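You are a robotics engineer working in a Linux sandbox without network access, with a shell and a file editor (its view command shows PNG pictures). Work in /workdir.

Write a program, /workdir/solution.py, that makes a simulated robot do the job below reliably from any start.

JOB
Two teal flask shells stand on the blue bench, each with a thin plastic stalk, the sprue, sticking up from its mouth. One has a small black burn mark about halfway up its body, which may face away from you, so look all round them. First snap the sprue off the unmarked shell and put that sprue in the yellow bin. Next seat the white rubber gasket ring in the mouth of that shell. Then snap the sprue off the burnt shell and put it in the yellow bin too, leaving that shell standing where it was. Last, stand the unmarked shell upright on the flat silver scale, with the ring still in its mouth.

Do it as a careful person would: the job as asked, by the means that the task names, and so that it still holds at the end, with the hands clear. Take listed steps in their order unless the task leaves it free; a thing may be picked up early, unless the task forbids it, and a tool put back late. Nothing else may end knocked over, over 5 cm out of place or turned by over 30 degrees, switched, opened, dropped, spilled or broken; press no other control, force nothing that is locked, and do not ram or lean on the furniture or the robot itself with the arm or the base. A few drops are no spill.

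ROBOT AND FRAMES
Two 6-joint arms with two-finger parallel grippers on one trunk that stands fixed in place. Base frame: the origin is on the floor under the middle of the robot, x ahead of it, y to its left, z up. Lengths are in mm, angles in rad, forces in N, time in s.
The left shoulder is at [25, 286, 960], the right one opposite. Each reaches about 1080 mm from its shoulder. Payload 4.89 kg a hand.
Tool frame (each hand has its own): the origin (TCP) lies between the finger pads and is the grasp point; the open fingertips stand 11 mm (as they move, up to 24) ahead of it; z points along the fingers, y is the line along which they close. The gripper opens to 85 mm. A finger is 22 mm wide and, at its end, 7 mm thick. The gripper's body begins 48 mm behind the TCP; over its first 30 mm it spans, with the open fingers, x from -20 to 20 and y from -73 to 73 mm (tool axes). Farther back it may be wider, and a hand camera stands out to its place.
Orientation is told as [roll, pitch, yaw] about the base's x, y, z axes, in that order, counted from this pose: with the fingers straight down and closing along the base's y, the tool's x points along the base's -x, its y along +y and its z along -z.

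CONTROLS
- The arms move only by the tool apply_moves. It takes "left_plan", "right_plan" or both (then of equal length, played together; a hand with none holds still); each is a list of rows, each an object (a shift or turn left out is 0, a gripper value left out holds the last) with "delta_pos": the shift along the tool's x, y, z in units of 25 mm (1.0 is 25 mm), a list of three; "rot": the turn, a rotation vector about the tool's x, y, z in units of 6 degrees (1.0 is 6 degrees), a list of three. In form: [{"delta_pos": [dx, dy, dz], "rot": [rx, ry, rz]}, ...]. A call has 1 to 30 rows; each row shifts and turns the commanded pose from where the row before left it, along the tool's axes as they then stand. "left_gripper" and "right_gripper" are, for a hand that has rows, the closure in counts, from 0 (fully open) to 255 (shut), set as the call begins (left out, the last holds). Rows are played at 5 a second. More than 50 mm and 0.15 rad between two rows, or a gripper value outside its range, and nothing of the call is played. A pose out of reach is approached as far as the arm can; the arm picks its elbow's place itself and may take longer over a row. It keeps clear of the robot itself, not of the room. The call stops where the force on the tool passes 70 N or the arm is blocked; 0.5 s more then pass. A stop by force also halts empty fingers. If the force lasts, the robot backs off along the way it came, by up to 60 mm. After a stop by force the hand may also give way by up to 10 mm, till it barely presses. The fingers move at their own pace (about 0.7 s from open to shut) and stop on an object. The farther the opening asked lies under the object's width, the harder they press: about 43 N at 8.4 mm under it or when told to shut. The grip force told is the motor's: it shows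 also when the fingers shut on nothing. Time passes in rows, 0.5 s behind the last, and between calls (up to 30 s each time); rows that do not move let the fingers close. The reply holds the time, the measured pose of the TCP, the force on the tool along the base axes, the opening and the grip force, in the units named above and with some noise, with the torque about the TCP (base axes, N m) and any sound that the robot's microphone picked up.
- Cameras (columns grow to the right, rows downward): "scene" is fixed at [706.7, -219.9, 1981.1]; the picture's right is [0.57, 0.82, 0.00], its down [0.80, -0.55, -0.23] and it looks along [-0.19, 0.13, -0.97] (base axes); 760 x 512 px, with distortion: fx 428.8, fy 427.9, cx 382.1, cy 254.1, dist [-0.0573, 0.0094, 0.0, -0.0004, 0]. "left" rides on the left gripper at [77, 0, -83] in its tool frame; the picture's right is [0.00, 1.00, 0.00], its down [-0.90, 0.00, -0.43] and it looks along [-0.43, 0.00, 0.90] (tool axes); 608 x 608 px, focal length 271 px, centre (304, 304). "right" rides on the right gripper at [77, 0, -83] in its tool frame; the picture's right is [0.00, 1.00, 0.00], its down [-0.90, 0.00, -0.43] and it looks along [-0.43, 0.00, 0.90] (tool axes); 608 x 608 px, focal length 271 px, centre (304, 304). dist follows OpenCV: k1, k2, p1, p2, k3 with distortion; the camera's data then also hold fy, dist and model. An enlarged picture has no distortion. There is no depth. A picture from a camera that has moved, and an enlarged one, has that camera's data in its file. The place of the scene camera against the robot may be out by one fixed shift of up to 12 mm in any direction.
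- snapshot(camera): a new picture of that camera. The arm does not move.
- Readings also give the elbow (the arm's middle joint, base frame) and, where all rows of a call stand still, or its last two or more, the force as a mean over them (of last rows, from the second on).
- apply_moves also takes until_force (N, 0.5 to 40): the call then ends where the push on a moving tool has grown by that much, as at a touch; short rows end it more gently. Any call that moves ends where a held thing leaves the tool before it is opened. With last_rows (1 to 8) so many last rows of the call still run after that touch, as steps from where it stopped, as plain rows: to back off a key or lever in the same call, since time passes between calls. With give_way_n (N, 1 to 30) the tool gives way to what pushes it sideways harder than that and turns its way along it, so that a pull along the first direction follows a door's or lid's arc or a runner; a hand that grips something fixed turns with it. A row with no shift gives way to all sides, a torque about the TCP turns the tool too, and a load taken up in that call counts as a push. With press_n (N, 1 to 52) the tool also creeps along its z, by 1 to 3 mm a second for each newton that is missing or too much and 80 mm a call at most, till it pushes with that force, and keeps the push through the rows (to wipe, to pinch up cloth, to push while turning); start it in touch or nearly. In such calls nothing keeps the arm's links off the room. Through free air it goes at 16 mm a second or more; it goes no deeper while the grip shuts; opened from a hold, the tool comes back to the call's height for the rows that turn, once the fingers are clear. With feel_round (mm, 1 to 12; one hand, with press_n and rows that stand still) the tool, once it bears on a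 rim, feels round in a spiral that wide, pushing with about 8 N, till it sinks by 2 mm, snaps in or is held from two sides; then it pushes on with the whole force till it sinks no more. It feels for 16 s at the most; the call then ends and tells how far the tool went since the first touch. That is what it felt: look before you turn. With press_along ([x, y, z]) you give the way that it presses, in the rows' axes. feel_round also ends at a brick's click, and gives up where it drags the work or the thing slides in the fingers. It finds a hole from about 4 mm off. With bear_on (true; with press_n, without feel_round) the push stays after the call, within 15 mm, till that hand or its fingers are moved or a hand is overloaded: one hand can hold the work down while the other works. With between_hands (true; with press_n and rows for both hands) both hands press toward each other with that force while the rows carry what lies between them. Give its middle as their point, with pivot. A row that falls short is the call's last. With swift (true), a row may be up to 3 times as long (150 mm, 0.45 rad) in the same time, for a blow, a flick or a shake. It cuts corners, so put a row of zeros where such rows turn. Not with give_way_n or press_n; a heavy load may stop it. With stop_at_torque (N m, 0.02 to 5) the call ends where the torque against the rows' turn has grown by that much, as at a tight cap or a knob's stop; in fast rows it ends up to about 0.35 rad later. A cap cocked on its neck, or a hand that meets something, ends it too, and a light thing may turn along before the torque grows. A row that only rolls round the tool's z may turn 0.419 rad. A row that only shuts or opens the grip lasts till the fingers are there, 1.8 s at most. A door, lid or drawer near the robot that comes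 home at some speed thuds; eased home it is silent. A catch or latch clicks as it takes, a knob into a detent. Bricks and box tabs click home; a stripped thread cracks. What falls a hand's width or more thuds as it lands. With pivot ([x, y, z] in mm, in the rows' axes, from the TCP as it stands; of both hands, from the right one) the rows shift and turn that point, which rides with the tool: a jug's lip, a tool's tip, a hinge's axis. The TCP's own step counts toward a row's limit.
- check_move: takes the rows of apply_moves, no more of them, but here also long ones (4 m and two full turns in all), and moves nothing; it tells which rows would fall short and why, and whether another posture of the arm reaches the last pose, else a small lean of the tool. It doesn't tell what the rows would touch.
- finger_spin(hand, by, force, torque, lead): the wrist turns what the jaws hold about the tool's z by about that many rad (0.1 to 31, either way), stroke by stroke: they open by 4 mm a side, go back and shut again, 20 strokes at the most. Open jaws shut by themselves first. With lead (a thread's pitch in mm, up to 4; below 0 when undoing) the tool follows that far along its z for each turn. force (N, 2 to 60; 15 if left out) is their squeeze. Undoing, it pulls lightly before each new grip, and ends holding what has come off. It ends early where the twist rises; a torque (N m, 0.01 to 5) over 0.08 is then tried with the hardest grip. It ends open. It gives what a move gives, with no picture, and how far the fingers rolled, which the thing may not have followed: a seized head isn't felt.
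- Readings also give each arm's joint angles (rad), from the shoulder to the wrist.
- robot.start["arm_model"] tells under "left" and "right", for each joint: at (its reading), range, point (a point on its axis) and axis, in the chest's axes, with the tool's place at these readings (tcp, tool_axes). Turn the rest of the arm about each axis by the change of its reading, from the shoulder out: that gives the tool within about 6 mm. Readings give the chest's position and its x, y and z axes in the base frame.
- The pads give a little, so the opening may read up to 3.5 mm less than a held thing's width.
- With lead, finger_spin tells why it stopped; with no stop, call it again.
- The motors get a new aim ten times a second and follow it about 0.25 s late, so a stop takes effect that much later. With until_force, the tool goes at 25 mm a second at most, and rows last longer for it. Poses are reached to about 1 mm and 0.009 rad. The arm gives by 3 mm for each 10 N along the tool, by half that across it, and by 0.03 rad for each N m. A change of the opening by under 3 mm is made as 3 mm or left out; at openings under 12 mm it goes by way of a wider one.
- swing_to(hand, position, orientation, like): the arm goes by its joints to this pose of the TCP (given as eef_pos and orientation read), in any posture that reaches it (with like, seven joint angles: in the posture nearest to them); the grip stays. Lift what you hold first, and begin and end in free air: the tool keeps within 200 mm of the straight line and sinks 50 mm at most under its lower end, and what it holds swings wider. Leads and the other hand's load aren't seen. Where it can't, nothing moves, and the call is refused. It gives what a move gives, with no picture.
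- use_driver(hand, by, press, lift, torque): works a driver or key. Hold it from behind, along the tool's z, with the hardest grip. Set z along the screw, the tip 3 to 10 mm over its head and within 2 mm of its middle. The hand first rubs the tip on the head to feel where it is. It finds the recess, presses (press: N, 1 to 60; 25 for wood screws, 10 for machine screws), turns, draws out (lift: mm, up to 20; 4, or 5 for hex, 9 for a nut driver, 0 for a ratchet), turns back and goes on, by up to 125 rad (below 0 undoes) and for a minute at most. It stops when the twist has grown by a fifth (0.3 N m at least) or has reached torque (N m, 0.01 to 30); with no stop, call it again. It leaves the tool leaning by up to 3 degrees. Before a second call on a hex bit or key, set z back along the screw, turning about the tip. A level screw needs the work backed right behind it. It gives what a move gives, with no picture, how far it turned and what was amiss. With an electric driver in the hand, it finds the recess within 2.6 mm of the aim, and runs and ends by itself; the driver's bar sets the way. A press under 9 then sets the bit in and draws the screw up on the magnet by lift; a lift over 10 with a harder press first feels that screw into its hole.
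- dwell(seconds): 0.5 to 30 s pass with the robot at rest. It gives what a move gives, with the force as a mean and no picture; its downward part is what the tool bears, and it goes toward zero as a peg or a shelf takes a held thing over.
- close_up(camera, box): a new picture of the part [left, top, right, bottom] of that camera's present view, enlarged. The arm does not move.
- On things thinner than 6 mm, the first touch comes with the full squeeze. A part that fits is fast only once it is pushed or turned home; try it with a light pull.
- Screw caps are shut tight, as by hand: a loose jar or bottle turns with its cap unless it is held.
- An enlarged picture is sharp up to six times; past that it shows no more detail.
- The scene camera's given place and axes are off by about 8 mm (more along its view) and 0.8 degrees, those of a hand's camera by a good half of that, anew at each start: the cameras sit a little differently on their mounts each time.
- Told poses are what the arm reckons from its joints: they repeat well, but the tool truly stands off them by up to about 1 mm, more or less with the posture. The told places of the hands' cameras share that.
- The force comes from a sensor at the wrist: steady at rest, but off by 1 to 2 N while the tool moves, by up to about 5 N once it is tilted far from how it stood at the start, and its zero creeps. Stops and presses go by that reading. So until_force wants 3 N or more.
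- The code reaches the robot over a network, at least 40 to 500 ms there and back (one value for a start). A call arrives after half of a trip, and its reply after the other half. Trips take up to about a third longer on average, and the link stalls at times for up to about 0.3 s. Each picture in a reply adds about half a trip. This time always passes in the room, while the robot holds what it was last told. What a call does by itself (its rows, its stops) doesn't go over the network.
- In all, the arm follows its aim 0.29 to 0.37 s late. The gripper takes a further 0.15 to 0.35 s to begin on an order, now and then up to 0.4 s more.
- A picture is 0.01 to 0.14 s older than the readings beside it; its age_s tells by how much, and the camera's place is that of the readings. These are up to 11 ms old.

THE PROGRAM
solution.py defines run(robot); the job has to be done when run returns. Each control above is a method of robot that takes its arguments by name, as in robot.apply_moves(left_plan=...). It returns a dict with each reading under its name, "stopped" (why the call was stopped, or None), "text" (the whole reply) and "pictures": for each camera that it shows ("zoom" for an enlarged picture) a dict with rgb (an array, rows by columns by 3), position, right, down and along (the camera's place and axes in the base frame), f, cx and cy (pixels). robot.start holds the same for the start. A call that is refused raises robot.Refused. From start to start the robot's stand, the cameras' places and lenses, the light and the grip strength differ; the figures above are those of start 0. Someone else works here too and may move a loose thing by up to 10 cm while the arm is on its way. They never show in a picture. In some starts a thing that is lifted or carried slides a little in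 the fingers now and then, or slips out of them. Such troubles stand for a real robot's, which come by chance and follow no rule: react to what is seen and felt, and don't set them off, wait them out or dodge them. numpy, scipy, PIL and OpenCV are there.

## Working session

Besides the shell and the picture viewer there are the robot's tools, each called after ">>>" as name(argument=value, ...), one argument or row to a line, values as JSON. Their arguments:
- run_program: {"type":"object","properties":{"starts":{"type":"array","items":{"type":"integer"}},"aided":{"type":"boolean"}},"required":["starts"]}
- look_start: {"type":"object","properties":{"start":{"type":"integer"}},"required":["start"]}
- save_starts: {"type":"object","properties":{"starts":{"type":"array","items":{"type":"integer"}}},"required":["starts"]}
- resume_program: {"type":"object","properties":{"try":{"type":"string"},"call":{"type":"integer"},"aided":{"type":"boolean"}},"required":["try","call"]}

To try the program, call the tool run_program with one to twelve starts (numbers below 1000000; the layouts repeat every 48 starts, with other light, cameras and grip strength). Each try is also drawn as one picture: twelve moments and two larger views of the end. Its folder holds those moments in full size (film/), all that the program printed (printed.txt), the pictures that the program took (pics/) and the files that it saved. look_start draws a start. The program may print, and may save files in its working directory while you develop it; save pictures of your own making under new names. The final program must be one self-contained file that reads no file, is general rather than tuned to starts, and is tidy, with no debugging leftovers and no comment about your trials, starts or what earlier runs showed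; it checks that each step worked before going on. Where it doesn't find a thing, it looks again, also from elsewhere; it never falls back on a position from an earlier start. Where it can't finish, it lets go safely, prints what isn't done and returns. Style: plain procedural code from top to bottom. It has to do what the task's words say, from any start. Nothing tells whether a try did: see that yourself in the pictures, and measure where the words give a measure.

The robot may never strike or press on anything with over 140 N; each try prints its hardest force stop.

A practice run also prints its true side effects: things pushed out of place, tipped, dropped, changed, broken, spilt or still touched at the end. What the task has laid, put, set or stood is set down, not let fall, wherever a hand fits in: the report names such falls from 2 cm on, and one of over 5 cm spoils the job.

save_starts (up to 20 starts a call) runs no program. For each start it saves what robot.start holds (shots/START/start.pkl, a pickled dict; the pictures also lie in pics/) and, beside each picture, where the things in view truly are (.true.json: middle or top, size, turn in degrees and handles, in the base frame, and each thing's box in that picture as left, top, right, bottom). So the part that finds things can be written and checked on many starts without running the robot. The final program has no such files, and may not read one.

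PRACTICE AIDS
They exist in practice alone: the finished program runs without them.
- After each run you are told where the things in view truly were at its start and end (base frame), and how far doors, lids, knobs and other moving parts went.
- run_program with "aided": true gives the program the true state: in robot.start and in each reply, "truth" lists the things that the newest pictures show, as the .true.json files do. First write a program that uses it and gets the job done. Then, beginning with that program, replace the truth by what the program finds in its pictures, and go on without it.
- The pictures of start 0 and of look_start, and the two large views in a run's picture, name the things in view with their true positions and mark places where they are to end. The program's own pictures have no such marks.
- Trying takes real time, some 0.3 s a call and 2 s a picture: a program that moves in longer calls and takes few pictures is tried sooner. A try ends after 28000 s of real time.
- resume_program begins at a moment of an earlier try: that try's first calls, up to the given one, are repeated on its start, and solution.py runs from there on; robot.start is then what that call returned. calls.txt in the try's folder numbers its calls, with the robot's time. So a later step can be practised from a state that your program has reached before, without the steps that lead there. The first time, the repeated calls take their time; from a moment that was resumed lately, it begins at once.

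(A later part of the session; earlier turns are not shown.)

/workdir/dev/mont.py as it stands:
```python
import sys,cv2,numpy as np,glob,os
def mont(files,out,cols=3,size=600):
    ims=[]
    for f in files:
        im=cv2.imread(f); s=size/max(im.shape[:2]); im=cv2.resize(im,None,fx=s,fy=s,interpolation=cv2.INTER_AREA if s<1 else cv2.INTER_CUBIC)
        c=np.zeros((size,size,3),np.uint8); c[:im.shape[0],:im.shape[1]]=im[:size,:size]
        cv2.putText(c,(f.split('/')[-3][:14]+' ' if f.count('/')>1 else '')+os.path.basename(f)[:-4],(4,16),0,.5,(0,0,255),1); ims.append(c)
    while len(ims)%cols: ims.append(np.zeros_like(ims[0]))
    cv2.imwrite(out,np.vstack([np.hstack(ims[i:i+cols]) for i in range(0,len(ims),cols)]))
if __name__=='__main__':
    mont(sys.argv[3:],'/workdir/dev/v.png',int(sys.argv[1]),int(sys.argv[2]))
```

```bash
cd /workdir; ls runs/073_start410 runs/073_start410/pics | head -120; wc runs/073_start410/calls.txt; sed -n 75,260p runs/073_start410/calls.txt | cut -c1-150
```

```text
runs/073_start410:
calls.txt
film
film.png
pics
printed.txt
solution.py

runs/073_start410/pics:
000_left.json
000_left.png
000_right.json
000_right.png
000_scene.json
000_scene.png
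004_left.json
004_left.png
005_zoom.json
005_zoom.png
010_left.json
010_left.png
011_zoom.json
011_zoom.png
016_zoom.json
016_zoom.png
018_zoom.json
018_zoom.png
021_zoom.json
021_zoom.png
023_zoom.json
023_zoom.png
027_right.json
027_right.png
028_zoom.json
028_zoom.png
034_right.json
034_right.png
035_zoom.json
035_zoom.png
040_zoom.json
040_zoom.png
042_zoom.json
042_zoom.png
045_zoom.json
045_zoom.png
047_zoom.json
047_zoom.png
050_scene.json
050_scene.png
053_left.json
053_left.png
054_zoom.json
054_zoom.png
058_left.json
058_left.png
061_left.json
061_left.png
067_zoom.json
067_zoom.png
087_left.json
087_left.png
098_left.json
098_left.png
099_zoom.json
099_zoom.png
101_left.json
101_left.png
102_zoom.json
102_zoom.png
104_scene.json
104_scene.png
106_left.json
106_left.png
108_left.json
108_left.png
109_zoom.json
109_zoom.png
121_left.json
121_left.png
125_left.json
125_left.png
126_zoom.json
126_zoom.png
129_left.json
129_left.png
140_left.json
140_left.png
141_zoom.json
141_zoom.png
166_left.json
166_left.png
167_zoom.json
167_zoom.png
169_left.json
169_left.png
171_scene.json
171_scene.png
173_left.json
173_left.png
175_left.json
175_left.png
177_left.json
177_left.png
187_left.json
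187_left.png
188_zoom.json
188_zoom.png
190_left.json
190_left.png
193_left.json
193_left.png
204_left.json
204_left.png
205_zoom.json
205_zoom.png
207_left.json
207_left.png
209_left.json
209_left.png
220_left.json
 338 1352 7629 runs/073_start410/calls.txt
75 153.5 s apply_moves
76 155.4 s apply_moves
77 157.9 s apply_moves
78 157.9 s snapshot
79 158.1 s close_up
80 160.4 s apply_moves
81 160.4 s snapshot
82 160.7 s close_up
83 164.6 s apply_moves
84 164.7 s snapshot
85 169.2 s apply_moves
86 169.2 s snapshot
87 173.1 s apply_moves
88 173.2 s snapshot
89 173.3 s close_up
90 176.2 s apply_moves
91 180.6 s apply_moves
92 181.7 s apply_moves
93 182.9 s apply_moves
94 184.0 s apply_moves
95 186.4 s apply_moves
96 187.8 s apply_moves
97 189.1 s apply_moves
98 190.7 s apply_moves
99 190.8 s snapshot
100 194.0 s apply_moves
101 196.6 s apply_moves
102 196.7 s snapshot
103 196.9 s close_up
104 198.2 s apply_moves
105 201.4 s apply_moves
106 201.4 s snapshot
107 202.7 s apply_moves
108 207.2 s apply_moves
109 212.9 s apply_moves
110 218.7 s apply_moves
111 220.0 s apply_moves
112 221.8 s apply_moves
113 223.2 s apply_moves
114 224.9 s apply_moves
115 225.0 s snapshot
116 225.3 s close_up
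117 226.4 s apply_moves
118 230.3 s apply_moves
119 231.5 s apply_moves
120 232.6 s apply_moves
121 233.8 s apply_moves
122 236.1 s apply_moves
123 237.5 s apply_moves
124 238.8 s apply_moves
125 240.4 s apply_moves
126 242.2 s apply_moves
127 249.0 s apply_moves
128 250.7 s apply_moves
129 252.1 s dwell
130 255.2 s apply_moves
131 257.0 s apply_moves
132 258.5 s apply_moves
133 259.9 s apply_moves
134 261.2 s apply_moves
135 262.8 s apply_moves
136 266.0 s apply_moves
137 268.9 s apply_moves
138 269.0 s snapshot
139 269.3 s close_up
140 271.4 s apply_moves
141 271.4 s snapshot
142 275.0 s apply_moves
143 275.0 s snapshot
144 278.8 s apply_moves
145 278.9 s snapshot
146 281.4 s apply_moves
147 281.4 s snapshot
148 283.0 s apply_moves
149 283.1 s snapshot
150 285.2 s apply_moves
151 289.7 s apply_moves
152 290.9 s apply_moves
153 292.0 s apply_moves
154 294.2 s apply_moves
155 295.6 s apply_moves
156 299.0 s apply_moves
157 301.6 s apply_moves
158 301.6 s snapshot
159 301.9 s close_up
160 304.0 s apply_moves
161 304.1 s snapshot
162 306.8 s apply_moves
163 306.9 s snapshot
164 309.0 s apply_moves
165 313.6 s apply_moves
166 314.8 s apply_moves
167 316.0 s apply_moves
168 317.1 s apply_moves
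169 319.3 s apply_moves
170 320.6 s apply_moves
171 323.9 s apply_moves
172 326.5 s apply_moves
173 326.6 s snapshot
174 326.8 s close_up
175 328.9 s apply_moves
176 329.0 s snapshot
177 331.7 s apply_moves
178 331.8 s snapshot
179 333.9 s apply_moves
180 339.1 s apply_moves
181 340.2 s apply_moves
182 341.4 s apply_moves
183 342.6 s apply_moves
184 344.8 s apply_moves
185 346.1 s apply_moves
186 349.4 s apply_moves
187 351.9 s apply_moves
188 352.0 s snapshot
189 352.3 s close_up
190 354.4 s apply_moves
191 354.5 s snapshot
192 357.2 s apply_moves
193 357.3 s snapshot
194 359.5 s apply_moves
195 364.2 s apply_moves
196 365.4 s apply_moves
197 367.6 s apply_moves
198 369.0 s apply_moves
199 372.2 s apply_moves
200 374.8 s apply_moves
201 374.9 s snapshot
202 375.1 s close_up
203 377.2 s apply_moves
204 377.3 s snapshot
205 380.9 s apply_moves
206 381.0 s snapshot
207 383.2 s apply_moves
208 387.8 s apply_moves
209 388.9 s apply_moves
210 391.2 s apply_moves
211 392.6 s apply_moves
212 395.9 s apply_moves
213 399.3 s apply_moves
214 399.4 s snapshot
215 399.6 s close_up
216 402.7 s apply_moves
217 402.8 s snapshot
218 406.4 s apply_moves
219 406.5 s snapshot
220 409.4 s apply_moves
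221 414.0 s apply_moves
222 416.3 s apply_moves
223 417.8 s apply_moves
224 421.1 s apply_moves
225 423.6 s apply_moves
226 423.7 s snapshot
227 423.9 s close_up
228 426.0 s apply_moves
229 426.1 s snapshot
230 429.7 s apply_moves
231 429.8 s snapshot
232 432.7 s apply_moves
233 437.4 s apply_moves
234 438.6 s apply_moves
235 440.6 s apply_moves
236 441.8 s apply_moves
237 444.1 s apply_moves
238 445.7 s apply_moves
239 448.9 s apply_moves
240 451.5 s apply_moves
241 451.6 s snapshot
242 451.8 s close_up
243 453.9 s apply_moves
244 453.9 s snapshot
245 456.7 s apply_moves
246 456.8 s snapshot
247 458.8 s apply_moves
248 463.3 s apply_moves
249 464.5 s apply_moves
250 466.8 s apply_moves
251 468.4 s apply_moves
252 471.6 s apply_moves
253 474.1 s apply_moves
254 474.2 s snapshot
255 474.4 s close_up
256 476.5 s apply_moves
257 476.6 s snapshot
258 479.3 s apply_moves
259 479.4 s snapshot
260 481.5 s apply_moves
```

View /workdir/runs/073_start411/film.png

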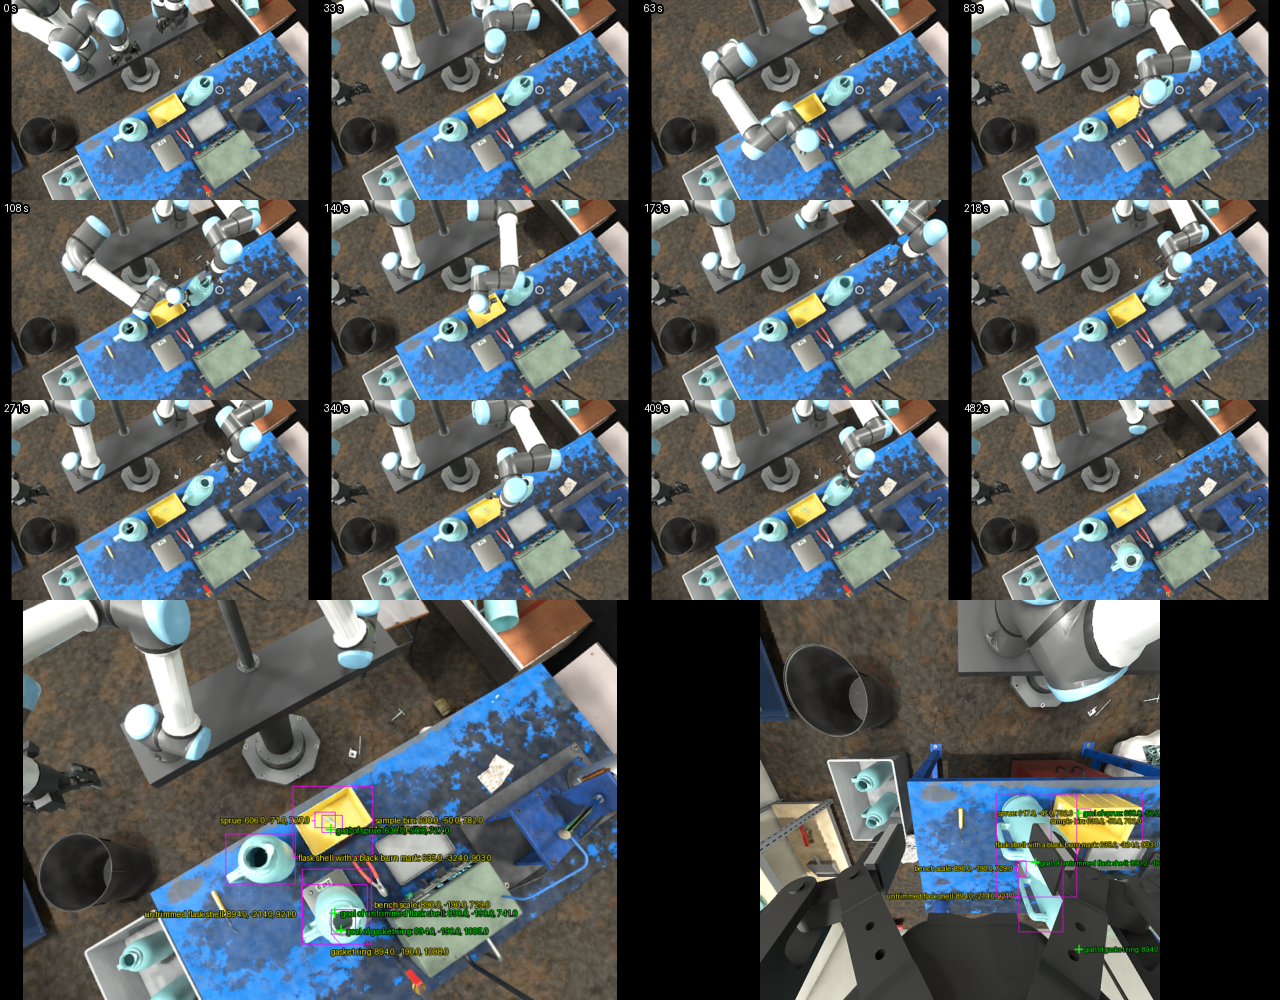

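```bash
cd /workdir && P=runs/073_start410/pics; ls $P/*.png | sed 's/.*\///' | tr '\n' ' '; python3 dev/mont.py 5 300 $P/108_left.png $P/109_zoom.png $P/121_left.png $P/126_zoom.png $P/129_left.png $P/141_zoom.png $P/166_left.png $P/167_zoom.png $P/169_left.png $P/171_scene.png $P/173_left.png $P/175_left.png $P/177_left.png $P/187_left.png $P/188_zoom.png $P/190_left.png $P/193_left.png $P/204_left.png $P/207_left.png $P/209_left.png
```

```text
000_left.png 000_right.png 000_scene.png 004_left.png 005_zoom.png 010_left.png 011_zoom.png 016_zoom.png 018_zoom.png 021_zoom.png 023_zoom.png 027_right.png 028_zoom.png 034_right.png 035_zoom.png 040_zoom.png 042_zoom.png 045_zoom.png 047_zoom.png 050_scene.png 053_left.png 054_zoom.png 058_left.png 061_left.png 067_zoom.png 087_left.png 098_left.png 099_zoom.png 101_left.png 102_zoom.png 104_scene.png 106_left.png 108_left.png 109_zoom.png 121_left.png 125_left.png 126_zoom.png 129_left.png 140_left.png 141_zoom.png 166_left.png 167_zoom.png 169_left.png 171_scene.png 173_left.png 175_left.png 177_left.png 187_left.png 188_zoom.png 190_left.png 193_left.png 204_left.png 205_zoom.png 207_left.png 209_left.png 220_left.png 221_zoom.png 223_left.png 225_left.png 234_left.png 235_zoom.png 237_left.png 240_left.png 248_left.png 249_zoom.png 252_left.png 254_left.png 261_left.png 262_zoom.png 265_left.png 267_left.png 278_left.png 279_zoom.png 281_left.png 283_left.png 292_left.png 293_zoom.png 295_left.png 297_left.png 306_left.png 323_left.png 324_zoom.png 326_left.png 328_left.png 329_zoom.png 337_left.png 341_left.png 342_zoom.png 346_left.png 360_left.png 361_zoom.png 363_left.png 365_scene.png 367_left.png 369_left.png 371_left.png 373_left.png 375_left.png 377_left.png 
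```

View /workdir/dev/v.png

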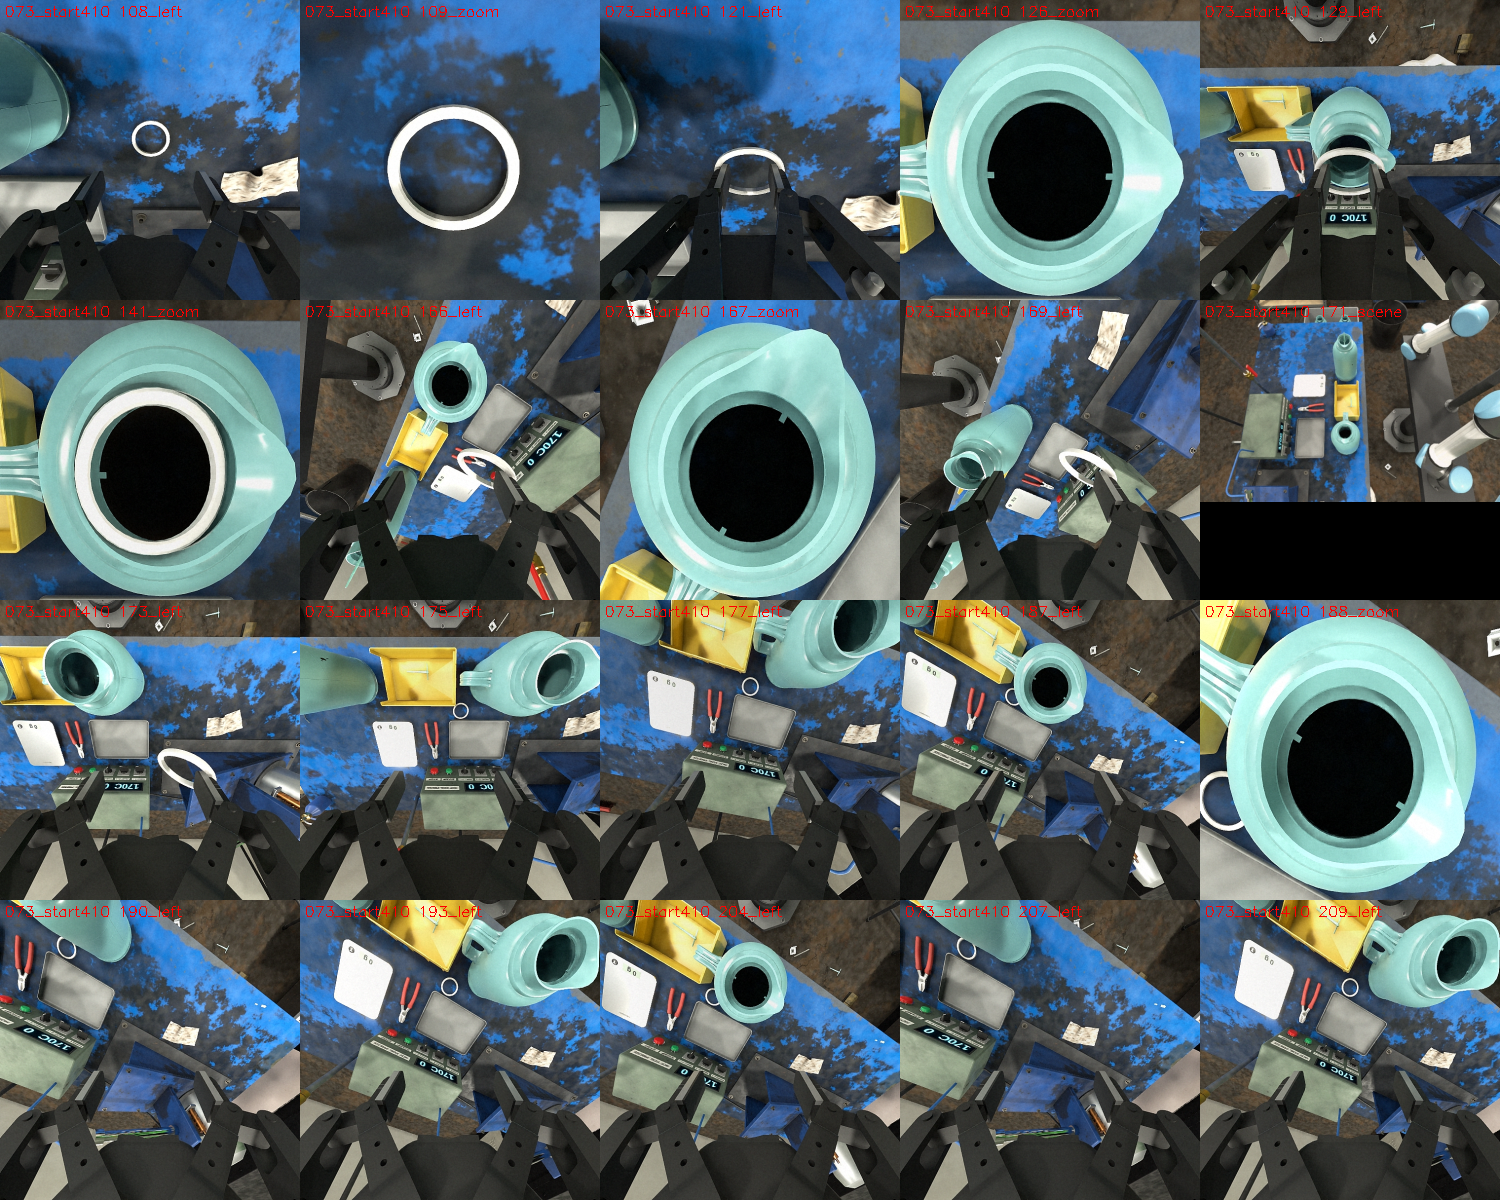

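```bash
cd /workdir && P=runs/073_start410/pics; python3 dev/mont.py 5 300 $P/225_left.png $P/240_left.png $P/254_left.png $P/267_left.png $P/283_left.png $P/297_left.png $P/306_left.png $P/323_left.png $P/326_left.png $P/328_left.png $P/329_zoom.png $P/337_left.png $P/341_left.png $P/342_zoom.png $P/346_left.png $P/360_left.png $P/361_zoom.png $P/363_left.png $P/365_scene.png $P/367_left.png; sed -n 260,338p runs/073_start410/calls.txt | awk '{printf "%s:%s:%s ", $1,$2,substr($4,1,3)}'
```

```text
260:481.5:app 261:486.1:app 262:487.2:app 263:488.4:app 264:489.5:app 265:491.9:app 266:493.2:app 267:494.8:app 268:494.9:sna 269:499.7:app 270:506.5:app 271:509.2:app 272:510.6:dwe 273:513.8:app 274:514.7:app 275:516.1:dwe 276:518.5:app 277:520.0:app 278:521.3:app 279:522.7:app 280:524.0:app 281:527.2:app 282:529.6:app 283:529.7:sna 284:529.9:clo 285:532.0:app 286:532.1:sna 287:535.0:app 288:535.1:sna 289:535.2:clo 290:538.1:app 291:542.4:app 292:543.6:app 293:545.9:app 294:547.3:app 295:548.6:app 296:550.2:app 297:550.2:sna 298:553.6:app 299:556.0:app 300:556.1:sna 301:556.3:clo 302:557.6:app 303:561.3:app 304:562.5:app 305:562.6:sna 306:564.5:app 307:571.2:app 308:573.0:app 309:574.4:dwe 310:577.5:app 311:578.8:app 312:580.2:app 313:581.5:app 314:582.9:app 315:584.4:app 316:587.8:app 317:590.9:app 318:591.0:sna 319:591.2:clo 320:593.5:app 321:593.6:sna 322:596.7:app 323:596.8:sna 324:600.5:app 325:600.6:sna 326:602.9:app 327:603.0:sna 328:606.4:app 329:606.5:sna 330:611.4:app 331:611.5:sna 332:613.8:app 333:613.9:sna 334:616.9:app 335:617.0:sna 336:619.0:app 337:625.8:app 338:627.8:app 
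```

View /workdir/dev/v.png

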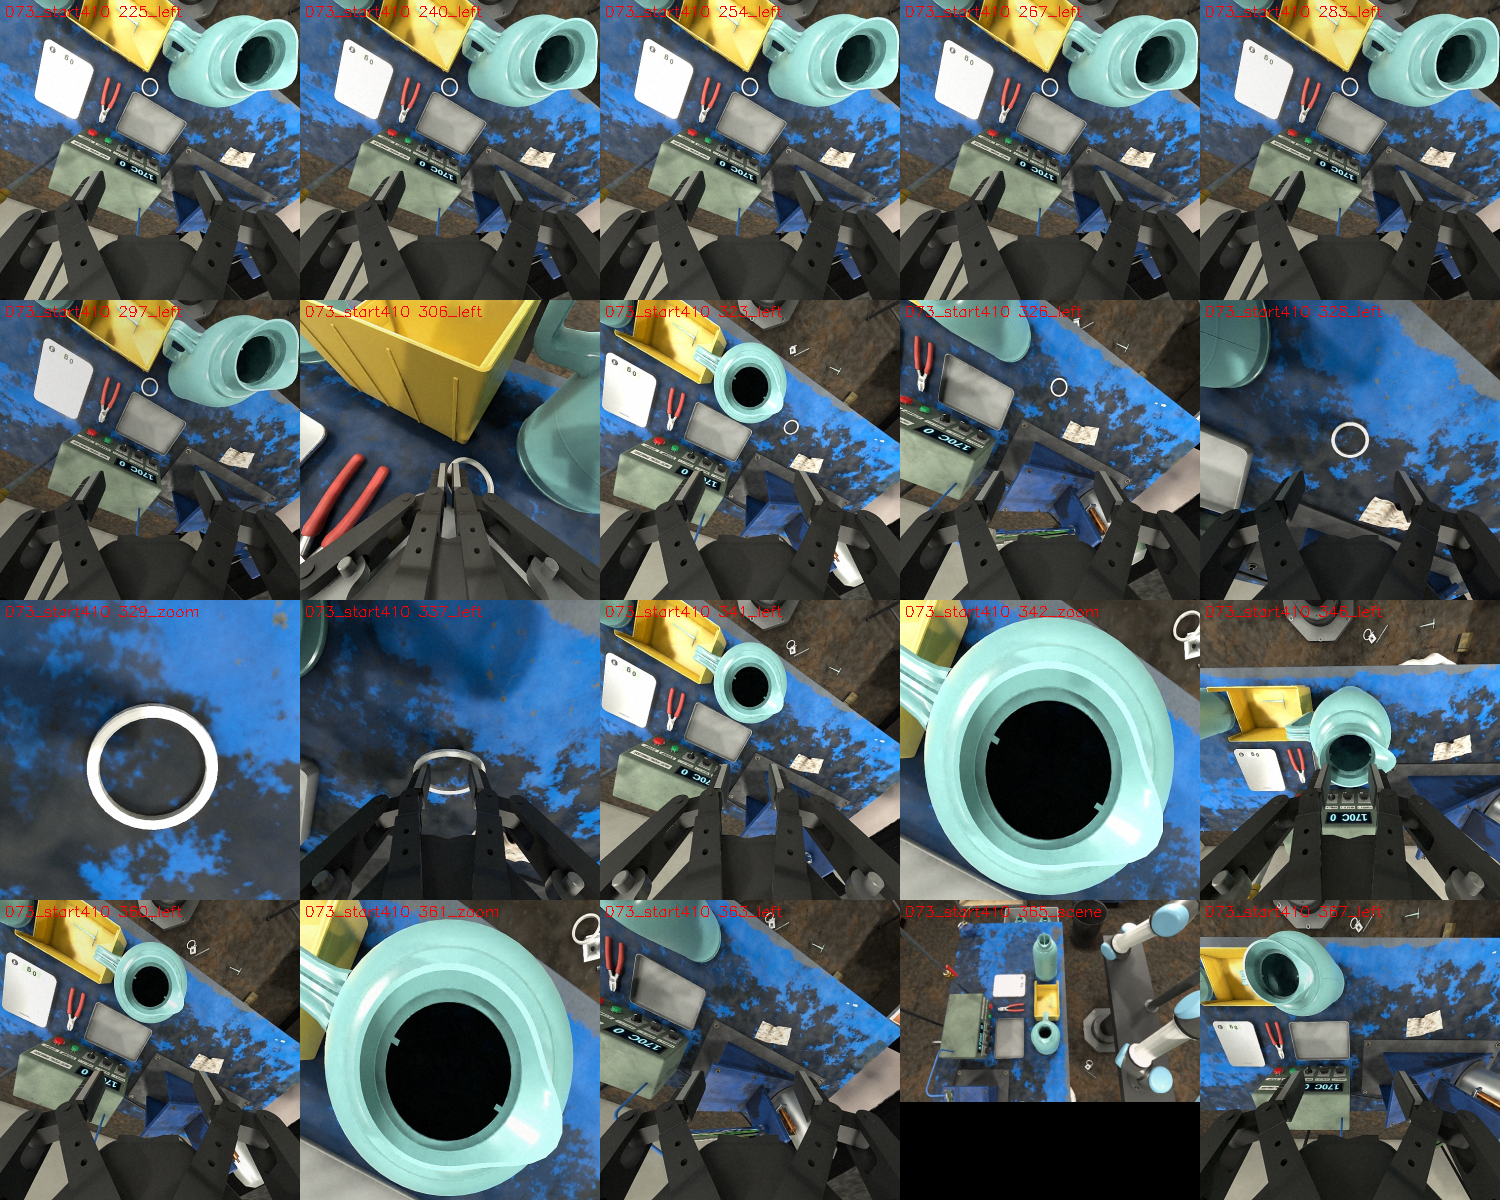

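```bash
cd /workdir && P=runs/073_start410/pics; Q=runs/073_start411/pics; ls $Q/*.png | sed 's/.*\///' | tr '\n' ' '; cat dev/e34.py; cat dev/setup.py; cat dev/dbg.py; cat dev/trace.py; python3 - <<'E'
import cv2, numpy as np
P='/workdir/runs/073_start410/pics/'
a=[cv2.resize(cv2.imread(P+n)[250:450,200:400],(600,600),interpolation=cv2.INTER_CUBIC) for n in ('121_left.png','337_left.png')]
b=cv2.resize(cv2.imread(P+'141_zoom.png'),(600,600))
cv2.imwrite('/workdir/dev/v.png',np.hstack(a+[b]))
E
```

```text
000_left.png 000_right.png 000_scene.png 004_left.png 005_zoom.png 010_left.png 011_zoom.png 016_zoom.png 018_zoom.png 021_zoom.png 023_zoom.png 027_right.png 028_zoom.png 034_right.png 035_zoom.png 038_zoom.png 040_zoom.png 043_zoom.png 045_zoom.png 048_scene.png 051_left.png 052_zoom.png 056_left.png 060_left.png 067_zoom.png 089_left.png 100_left.png 101_zoom.png 103_left.png 104_zoom.png 106_scene.png 108_left.png 110_left.png 111_zoom.png 123_left.png 127_left.png 128_zoom.png 134_left.png 145_left.png 146_zoom.png 178_left.png 179_zoom.png 181_left.png 182_zoom.png 185_left.png 187_left.png 191_zoom.png 210_left.png 220_left.png 221_zoom.png 223_scene.png 225_right.png 228_right.png 229_zoom.png 233_left.png 234_zoom.png 263_left.png 264_zoom.png 268_right.png 269_zoom.png 273_right.png 297_right.png 298_zoom.png RUN='067_start309'; N=309
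def _body(robot):
    cell,h,A=_setup(robot); L=np.array([580,-50.]); cell.bin=SimpleNamespace(xy=L,yaw=0)
    B=new_shell(np.array([585.,-300])); B.spout=90; cell.shells.append(B)
    try: seat_gasket(cell,A); print('seated')
    except CannotFinish as e: print(e)
_run=_body
def _setup(robot):
    import re
    cell=resumed(robot,N); _CELL[0]=cell; h='left'
    L=open(f'/workdir/runs/{RUN}/log.txt').read().split('\n')
    m=[re.search(r'-> \{xy=\[(.*?), (.*?)\] radius=([\d.]+)',l) for l in L[:8] if 'measure_mouth(left' in l]
    a,b=[np.array(x.groups(),float) for x in m]
    cell.camera_error[h]=np.r_[(a[:2]-b[:2])/2,208*(1-54/(a[2]+b[2]))]@attitude(-90)
    A=new_shell((a[:2]+b[:2])/2); A.spout=90; A.has_sprue=False; A.handle_seen=True; cell.shells=[A]; cell.parked={'right'}
    cell.ring_place=A.xy+[65,200]
    return cell,h,A
def rz(r):
    t=tget(r,'gasket r'); s=tget(r,'shell')
    if not t: return 'gone'
    t=t[0]; return f"{(np.array(t['centre'])-(s[0]['top'] if s else 0)).astype(int).tolist()} {[int(c[2]-1067) for c in t['corners']]} top {t['top_z']-1067:.0f}"
def snap(cell,h,tag,f0=None):
    f=steady_force(cell,h)-f0 if f0 is not None else np.zeros(3)
    r=cell.robot.close_up(camera=h,box=[204,250,404,450])
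    print(tag,round(tool_pose(cell,h)[0][2]-1067,1),f.round(1),opening_of(cell,h),rz(r))

def show(cell,h,tag=''):
    S=cell.reading
    print(f'{tag:10s}',h[0],'t',S['t'],S[h+'_eef_pos'],S[h+'_orientation'],'F',S[h+'_ft_force'],'T',S[h+'_wrist_torque'],'w',S[h+'_gripper_width'],S[h+'_grip_force'],
      [l[:60] for l in S['text'].split('\n') if not l.startswith(('left_','right_','left joints','right joints','chest','t:'))] or '')
def tr(r,names=('untri','sprue','gasket r')):
    print('   ',[(t['name'][:5],t.get('centre'),t.get('yaw'),t.get('tilt'),t.get('corners') if t['name'].startswith('gasket r') else t.get('foot_top_z')) for t in r.get('truth',[]) if t['name'].startswith(names)])
def tget(r,name): return [t for t in r['truth'] if t['name'].startswith(name)]
def zoomat(cell,h,c,P,half):
    d=np.array(P,float)-c['position'];z=d@c['along']
    u,v=c['cx']+c['f']*(d@c['right'])/z,c['cy']+c['f']*(d@c['down'])/z
    return cell.robot.close_up(camera=h,box=[int(u-half),int(v-half),int(u+half),int(v+half)])
def which_start(st):
    import pickle,glob
    for f in glob.glob('/workdir/shots/*/start.pkl'):
        s=pickle.load(open(f,'rb'))
        if np.allclose(s['left_eef_pos']+s['right_eef_pos'],list(st['left_eef_pos'])+list(st['right_eef_pos']),atol=.8): return int(f.split('/')[-2])
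def brief(cell,tag,f0):
    S=cell.reading
    print(f'{tag:9s}',S['left_eef_pos'],S['left_orientation'],'F',np.round(np.array(S['left_ft_force'])-f0[0],1).tolist(),'T',np.round(np.array(S['left_wrist_torque'])-f0[1],2).tolist(),'w',S['left_gripper_width'],'POP' if 'pop' in S['text'] else '')
def resumed(robot,n):
    import pickle
    s=pickle.load(open(f'/workdir/shots/{n}/start.pkl','rb'))
    r=robot.dwell(seconds=0.5); r=dict(r); r['arm_model']=s['arm_model']
    for k in ('chest position','chest axes'): r.setdefault(k,s[k])
    r['pictures']=s['pictures']
    cell=new_cell(SimpleNamespace(start=r))
    class P:
        start=r
        def __getattr__(self,n): return getattr(robot,n)
    cell.robot=P()
    return cell
def ringz(r):
    t=tget(r,'gasket r'); print('      ring',t and (t[0]['centre'],[c[2] for c in t[0]['corners']],t[0]['top_z']),[x['top'] for x in tget(r,'shell')])


# ================= development trace (not part of the final program)
import functools, time as _time
_LOG=[]; _CELL=[None]
def _fmt(v):
    if isinstance(v,SimpleNamespace): return '{'+' '.join(f'{k}={_fmt(x)}' for k,x in vars(v).items() if k not in('zoom','picture','seat') and not isinstance(x,dict))+'}' if not hasattr(v,'robot') else ''
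    if isinstance(v,np.ndarray): return str(np.round(v,1).tolist()) if v.size<5 else 'M'
    if isinstance(v,(float,np.floating)): return f'{v:.2f}'
    if isinstance(v,(tuple,list)): return '('+','.join(_fmt(x) for x in v[:4])+')'
    if isinstance(v,dict): return 'pic'
    if callable(v): return ''
    return str(v)
def _log(s): _LOG.append(f"{_CELL[0].reading['t'] if _CELL[0] else 0:6.1f} c{_N[0]} {s}")
_N=[0]; _COUNT={}
def _wrap(name):
    f=globals()[name]
    def g(*a,**k):
        _COUNT[name]=_COUNT.get(name,0)+1
        try: r=f(*a,**k)
        except Exception as e: _log(f'{name} RAISED {e!r}'); raise
        extra=''
        if name=='touch_down': extra=' at '+_fmt(tool_pose(a[0],a[1])[0])
        _log(f"{name}({' '.join(filter(None,map(_fmt,a)))[:90]}) -> {_fmt(r)}{extra}"); return r
    globals()[name]=g
for _n in 'take_collar find measure_mouth spout_heading stays_put calibrate look_round burn_area take_handle take_stalk break_off snap_sprue bin_pose lay_in_bin recover_sprue trim pick_up_ring ring_on_fingers lay_ring press_ring gasket_fit is_seated plan_carry carry_shell touch_down new_litter across_bore take_ring put_ring_down wall_pose roomy_place far_side spot_bins spot_scales spot_rings spot_sprues find_bin'.split(): _wrap(_n)
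class _Robot:
    def __init__(s,r): s.r=r; s.start=r.start; s.Refused=r.Refused; s.seen={}
    def __getattr__(s,n):
        def call(**k):
            _N[0]+=1; r=getattr(s.r,n)(**k)
            odd=[l for l in r['text'].split('\n') if l.startswith(('stopped','heard','the ')) or 'short' in l]
            if odd or r.get('stopped'):
                _log(f"!! {[o[:60] if 'changed' in o else o for o in odd]}")
                if (r.get('stopped') and 'changed' not in r['stopped']) or 'thud' in r['text']: print('c',_N[0],odd)
            for t in r.get('truth',[]):
                if 'centre' in t and t['name']!='sprue':
                    c=np.array(t['centre'],float)
                    if np.linalg.norm(c-s.seen.get(t['name'],c))>2: _log(f"   truth {t['name']} {t['centre']} {t.get('yaw')} {t.get('tilt')}")
                    s.seen[t['name']]=c
            return r
        return call
_new_cell=new_cell
def new_cell(robot):
    _CELL[0]=_new_cell(robot); return _CELL[0]
_run=run
def run(robot):
    try: _run(_Robot(robot))
    finally:
        open('log.txt','w').write('\n'.join(_LOG)+'\n')
        usual=dict(snap_sprue=2,recover_sprue=0,pick_up_ring=1,take_ring=1,put_ring_down=0,wall_pose=0,press_ring=1,carry_shell=1,look_round=2,find_bin=4,find=16)
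        print('t',_CELL[0].reading['t'],{k:_COUNT.get(k,0) for k in usual if _COUNT.get(k,0)!=usual[k]})
```

View /workdir/dev/v.png

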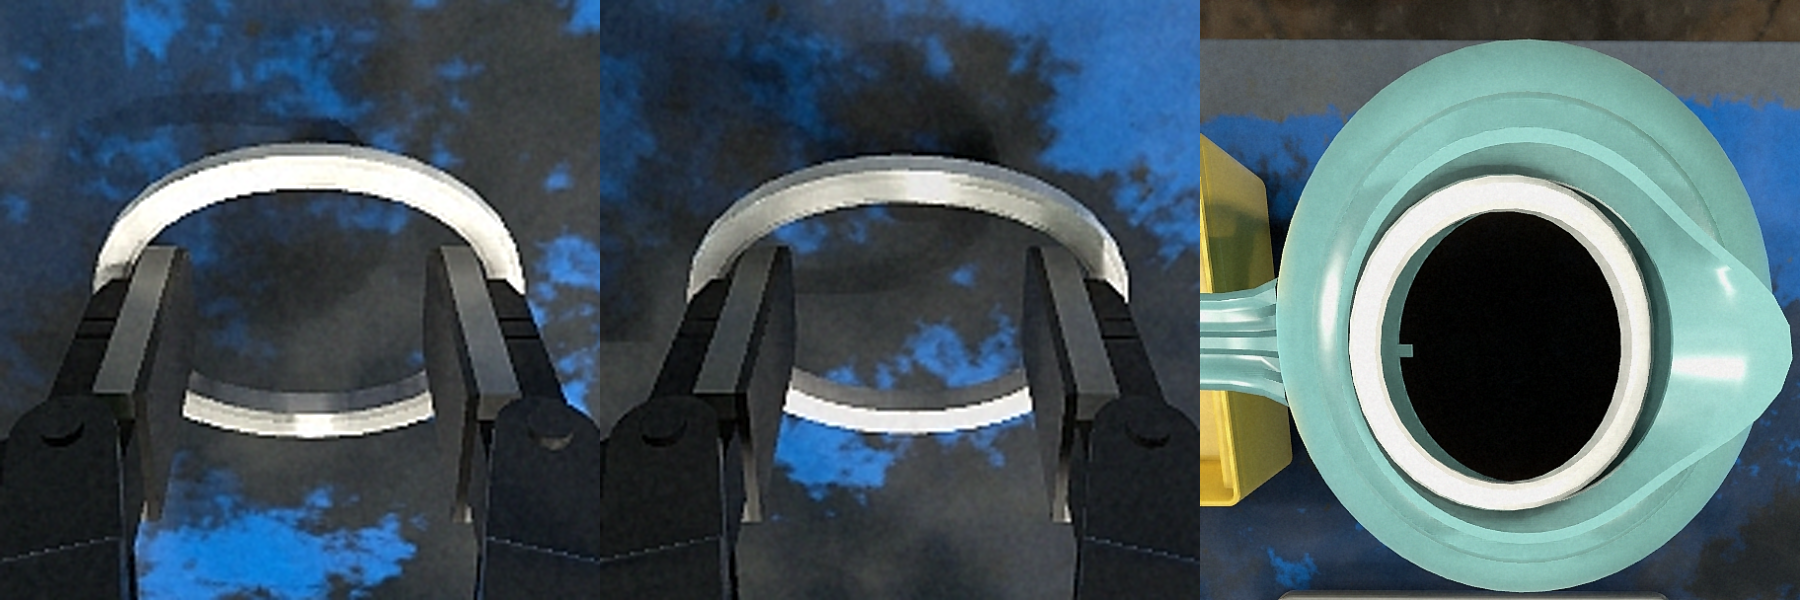

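```bash
cd /workdir && Q=runs/073_start411/pics; python3 dev/mont.py 5 340 $Q/123_left.png $Q/134_left.png $Q/146_zoom.png $Q/179_zoom.png $Q/229_zoom.png $Q/234_zoom.png $Q/264_zoom.png $Q/269_zoom.png $Q/273_right.png $Q/298_zoom.png; for s in 400 401 402 403 404 405 406 407 408 409 411; do echo $s $(ls runs/073_start$s/pics/*.png | wc -l); done
```

```text
400 57
401 57
402 57
403 57
404 57
405 57
406 57
407 57
408 57
409 57
411 63
```

View /workdir/dev/v.png

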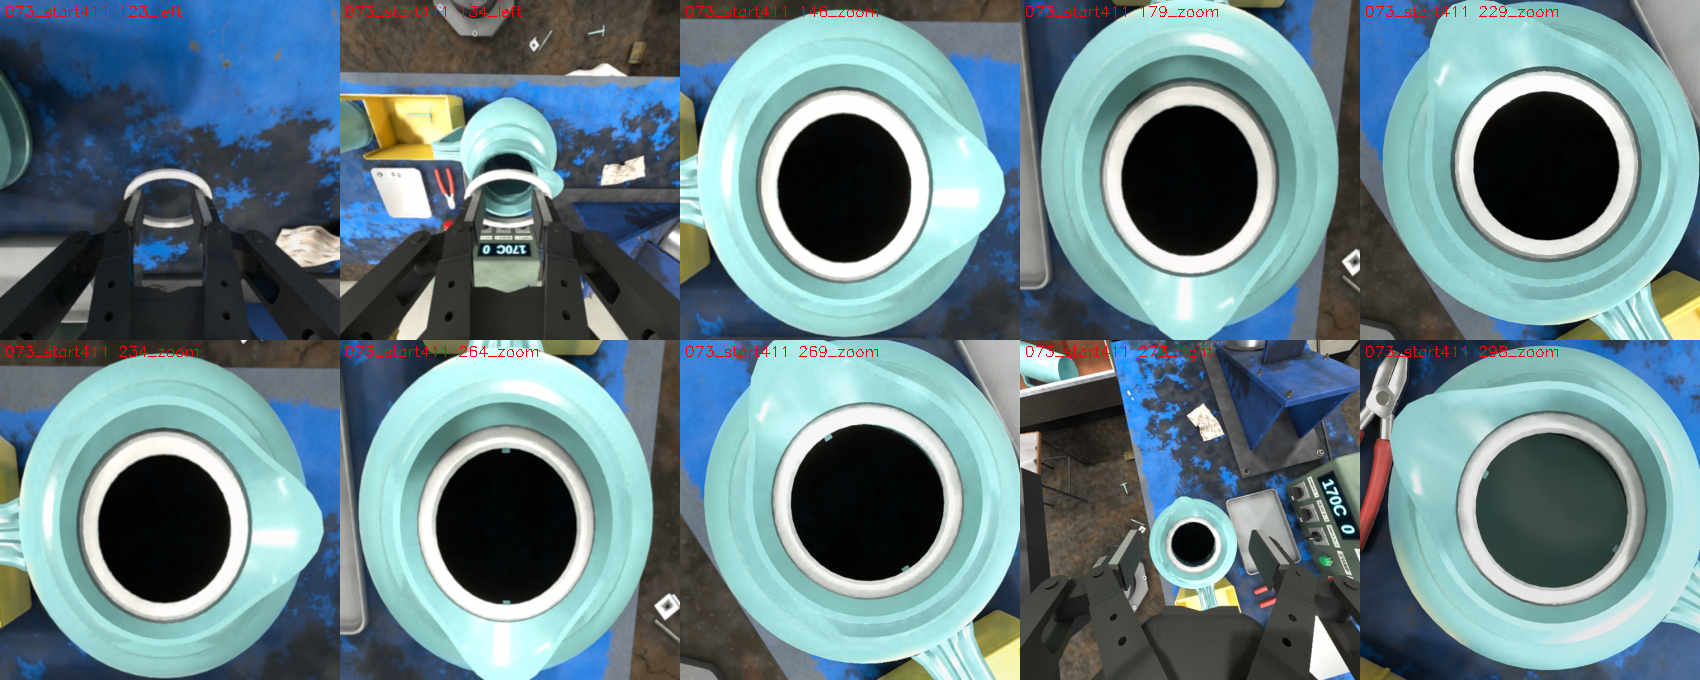

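```bash
cd /workdir && F=""; for s in 400 401 402 403 404 405 406 407 408 409; do L=($(ls runs/073_start$s/pics/*zoom.png)); n=${#L[@]}; F="$F ${L[$((n-1))]}"; done; G=""; for s in 400 401 402 403 404 405 406 407 408 409; do L=($(ls runs/073_start$s/pics/*zoom.png)); G="$G ${L[18]}"; done; python3 dev/mont.py 5 300 $G $F
```

```text
(no output)
```

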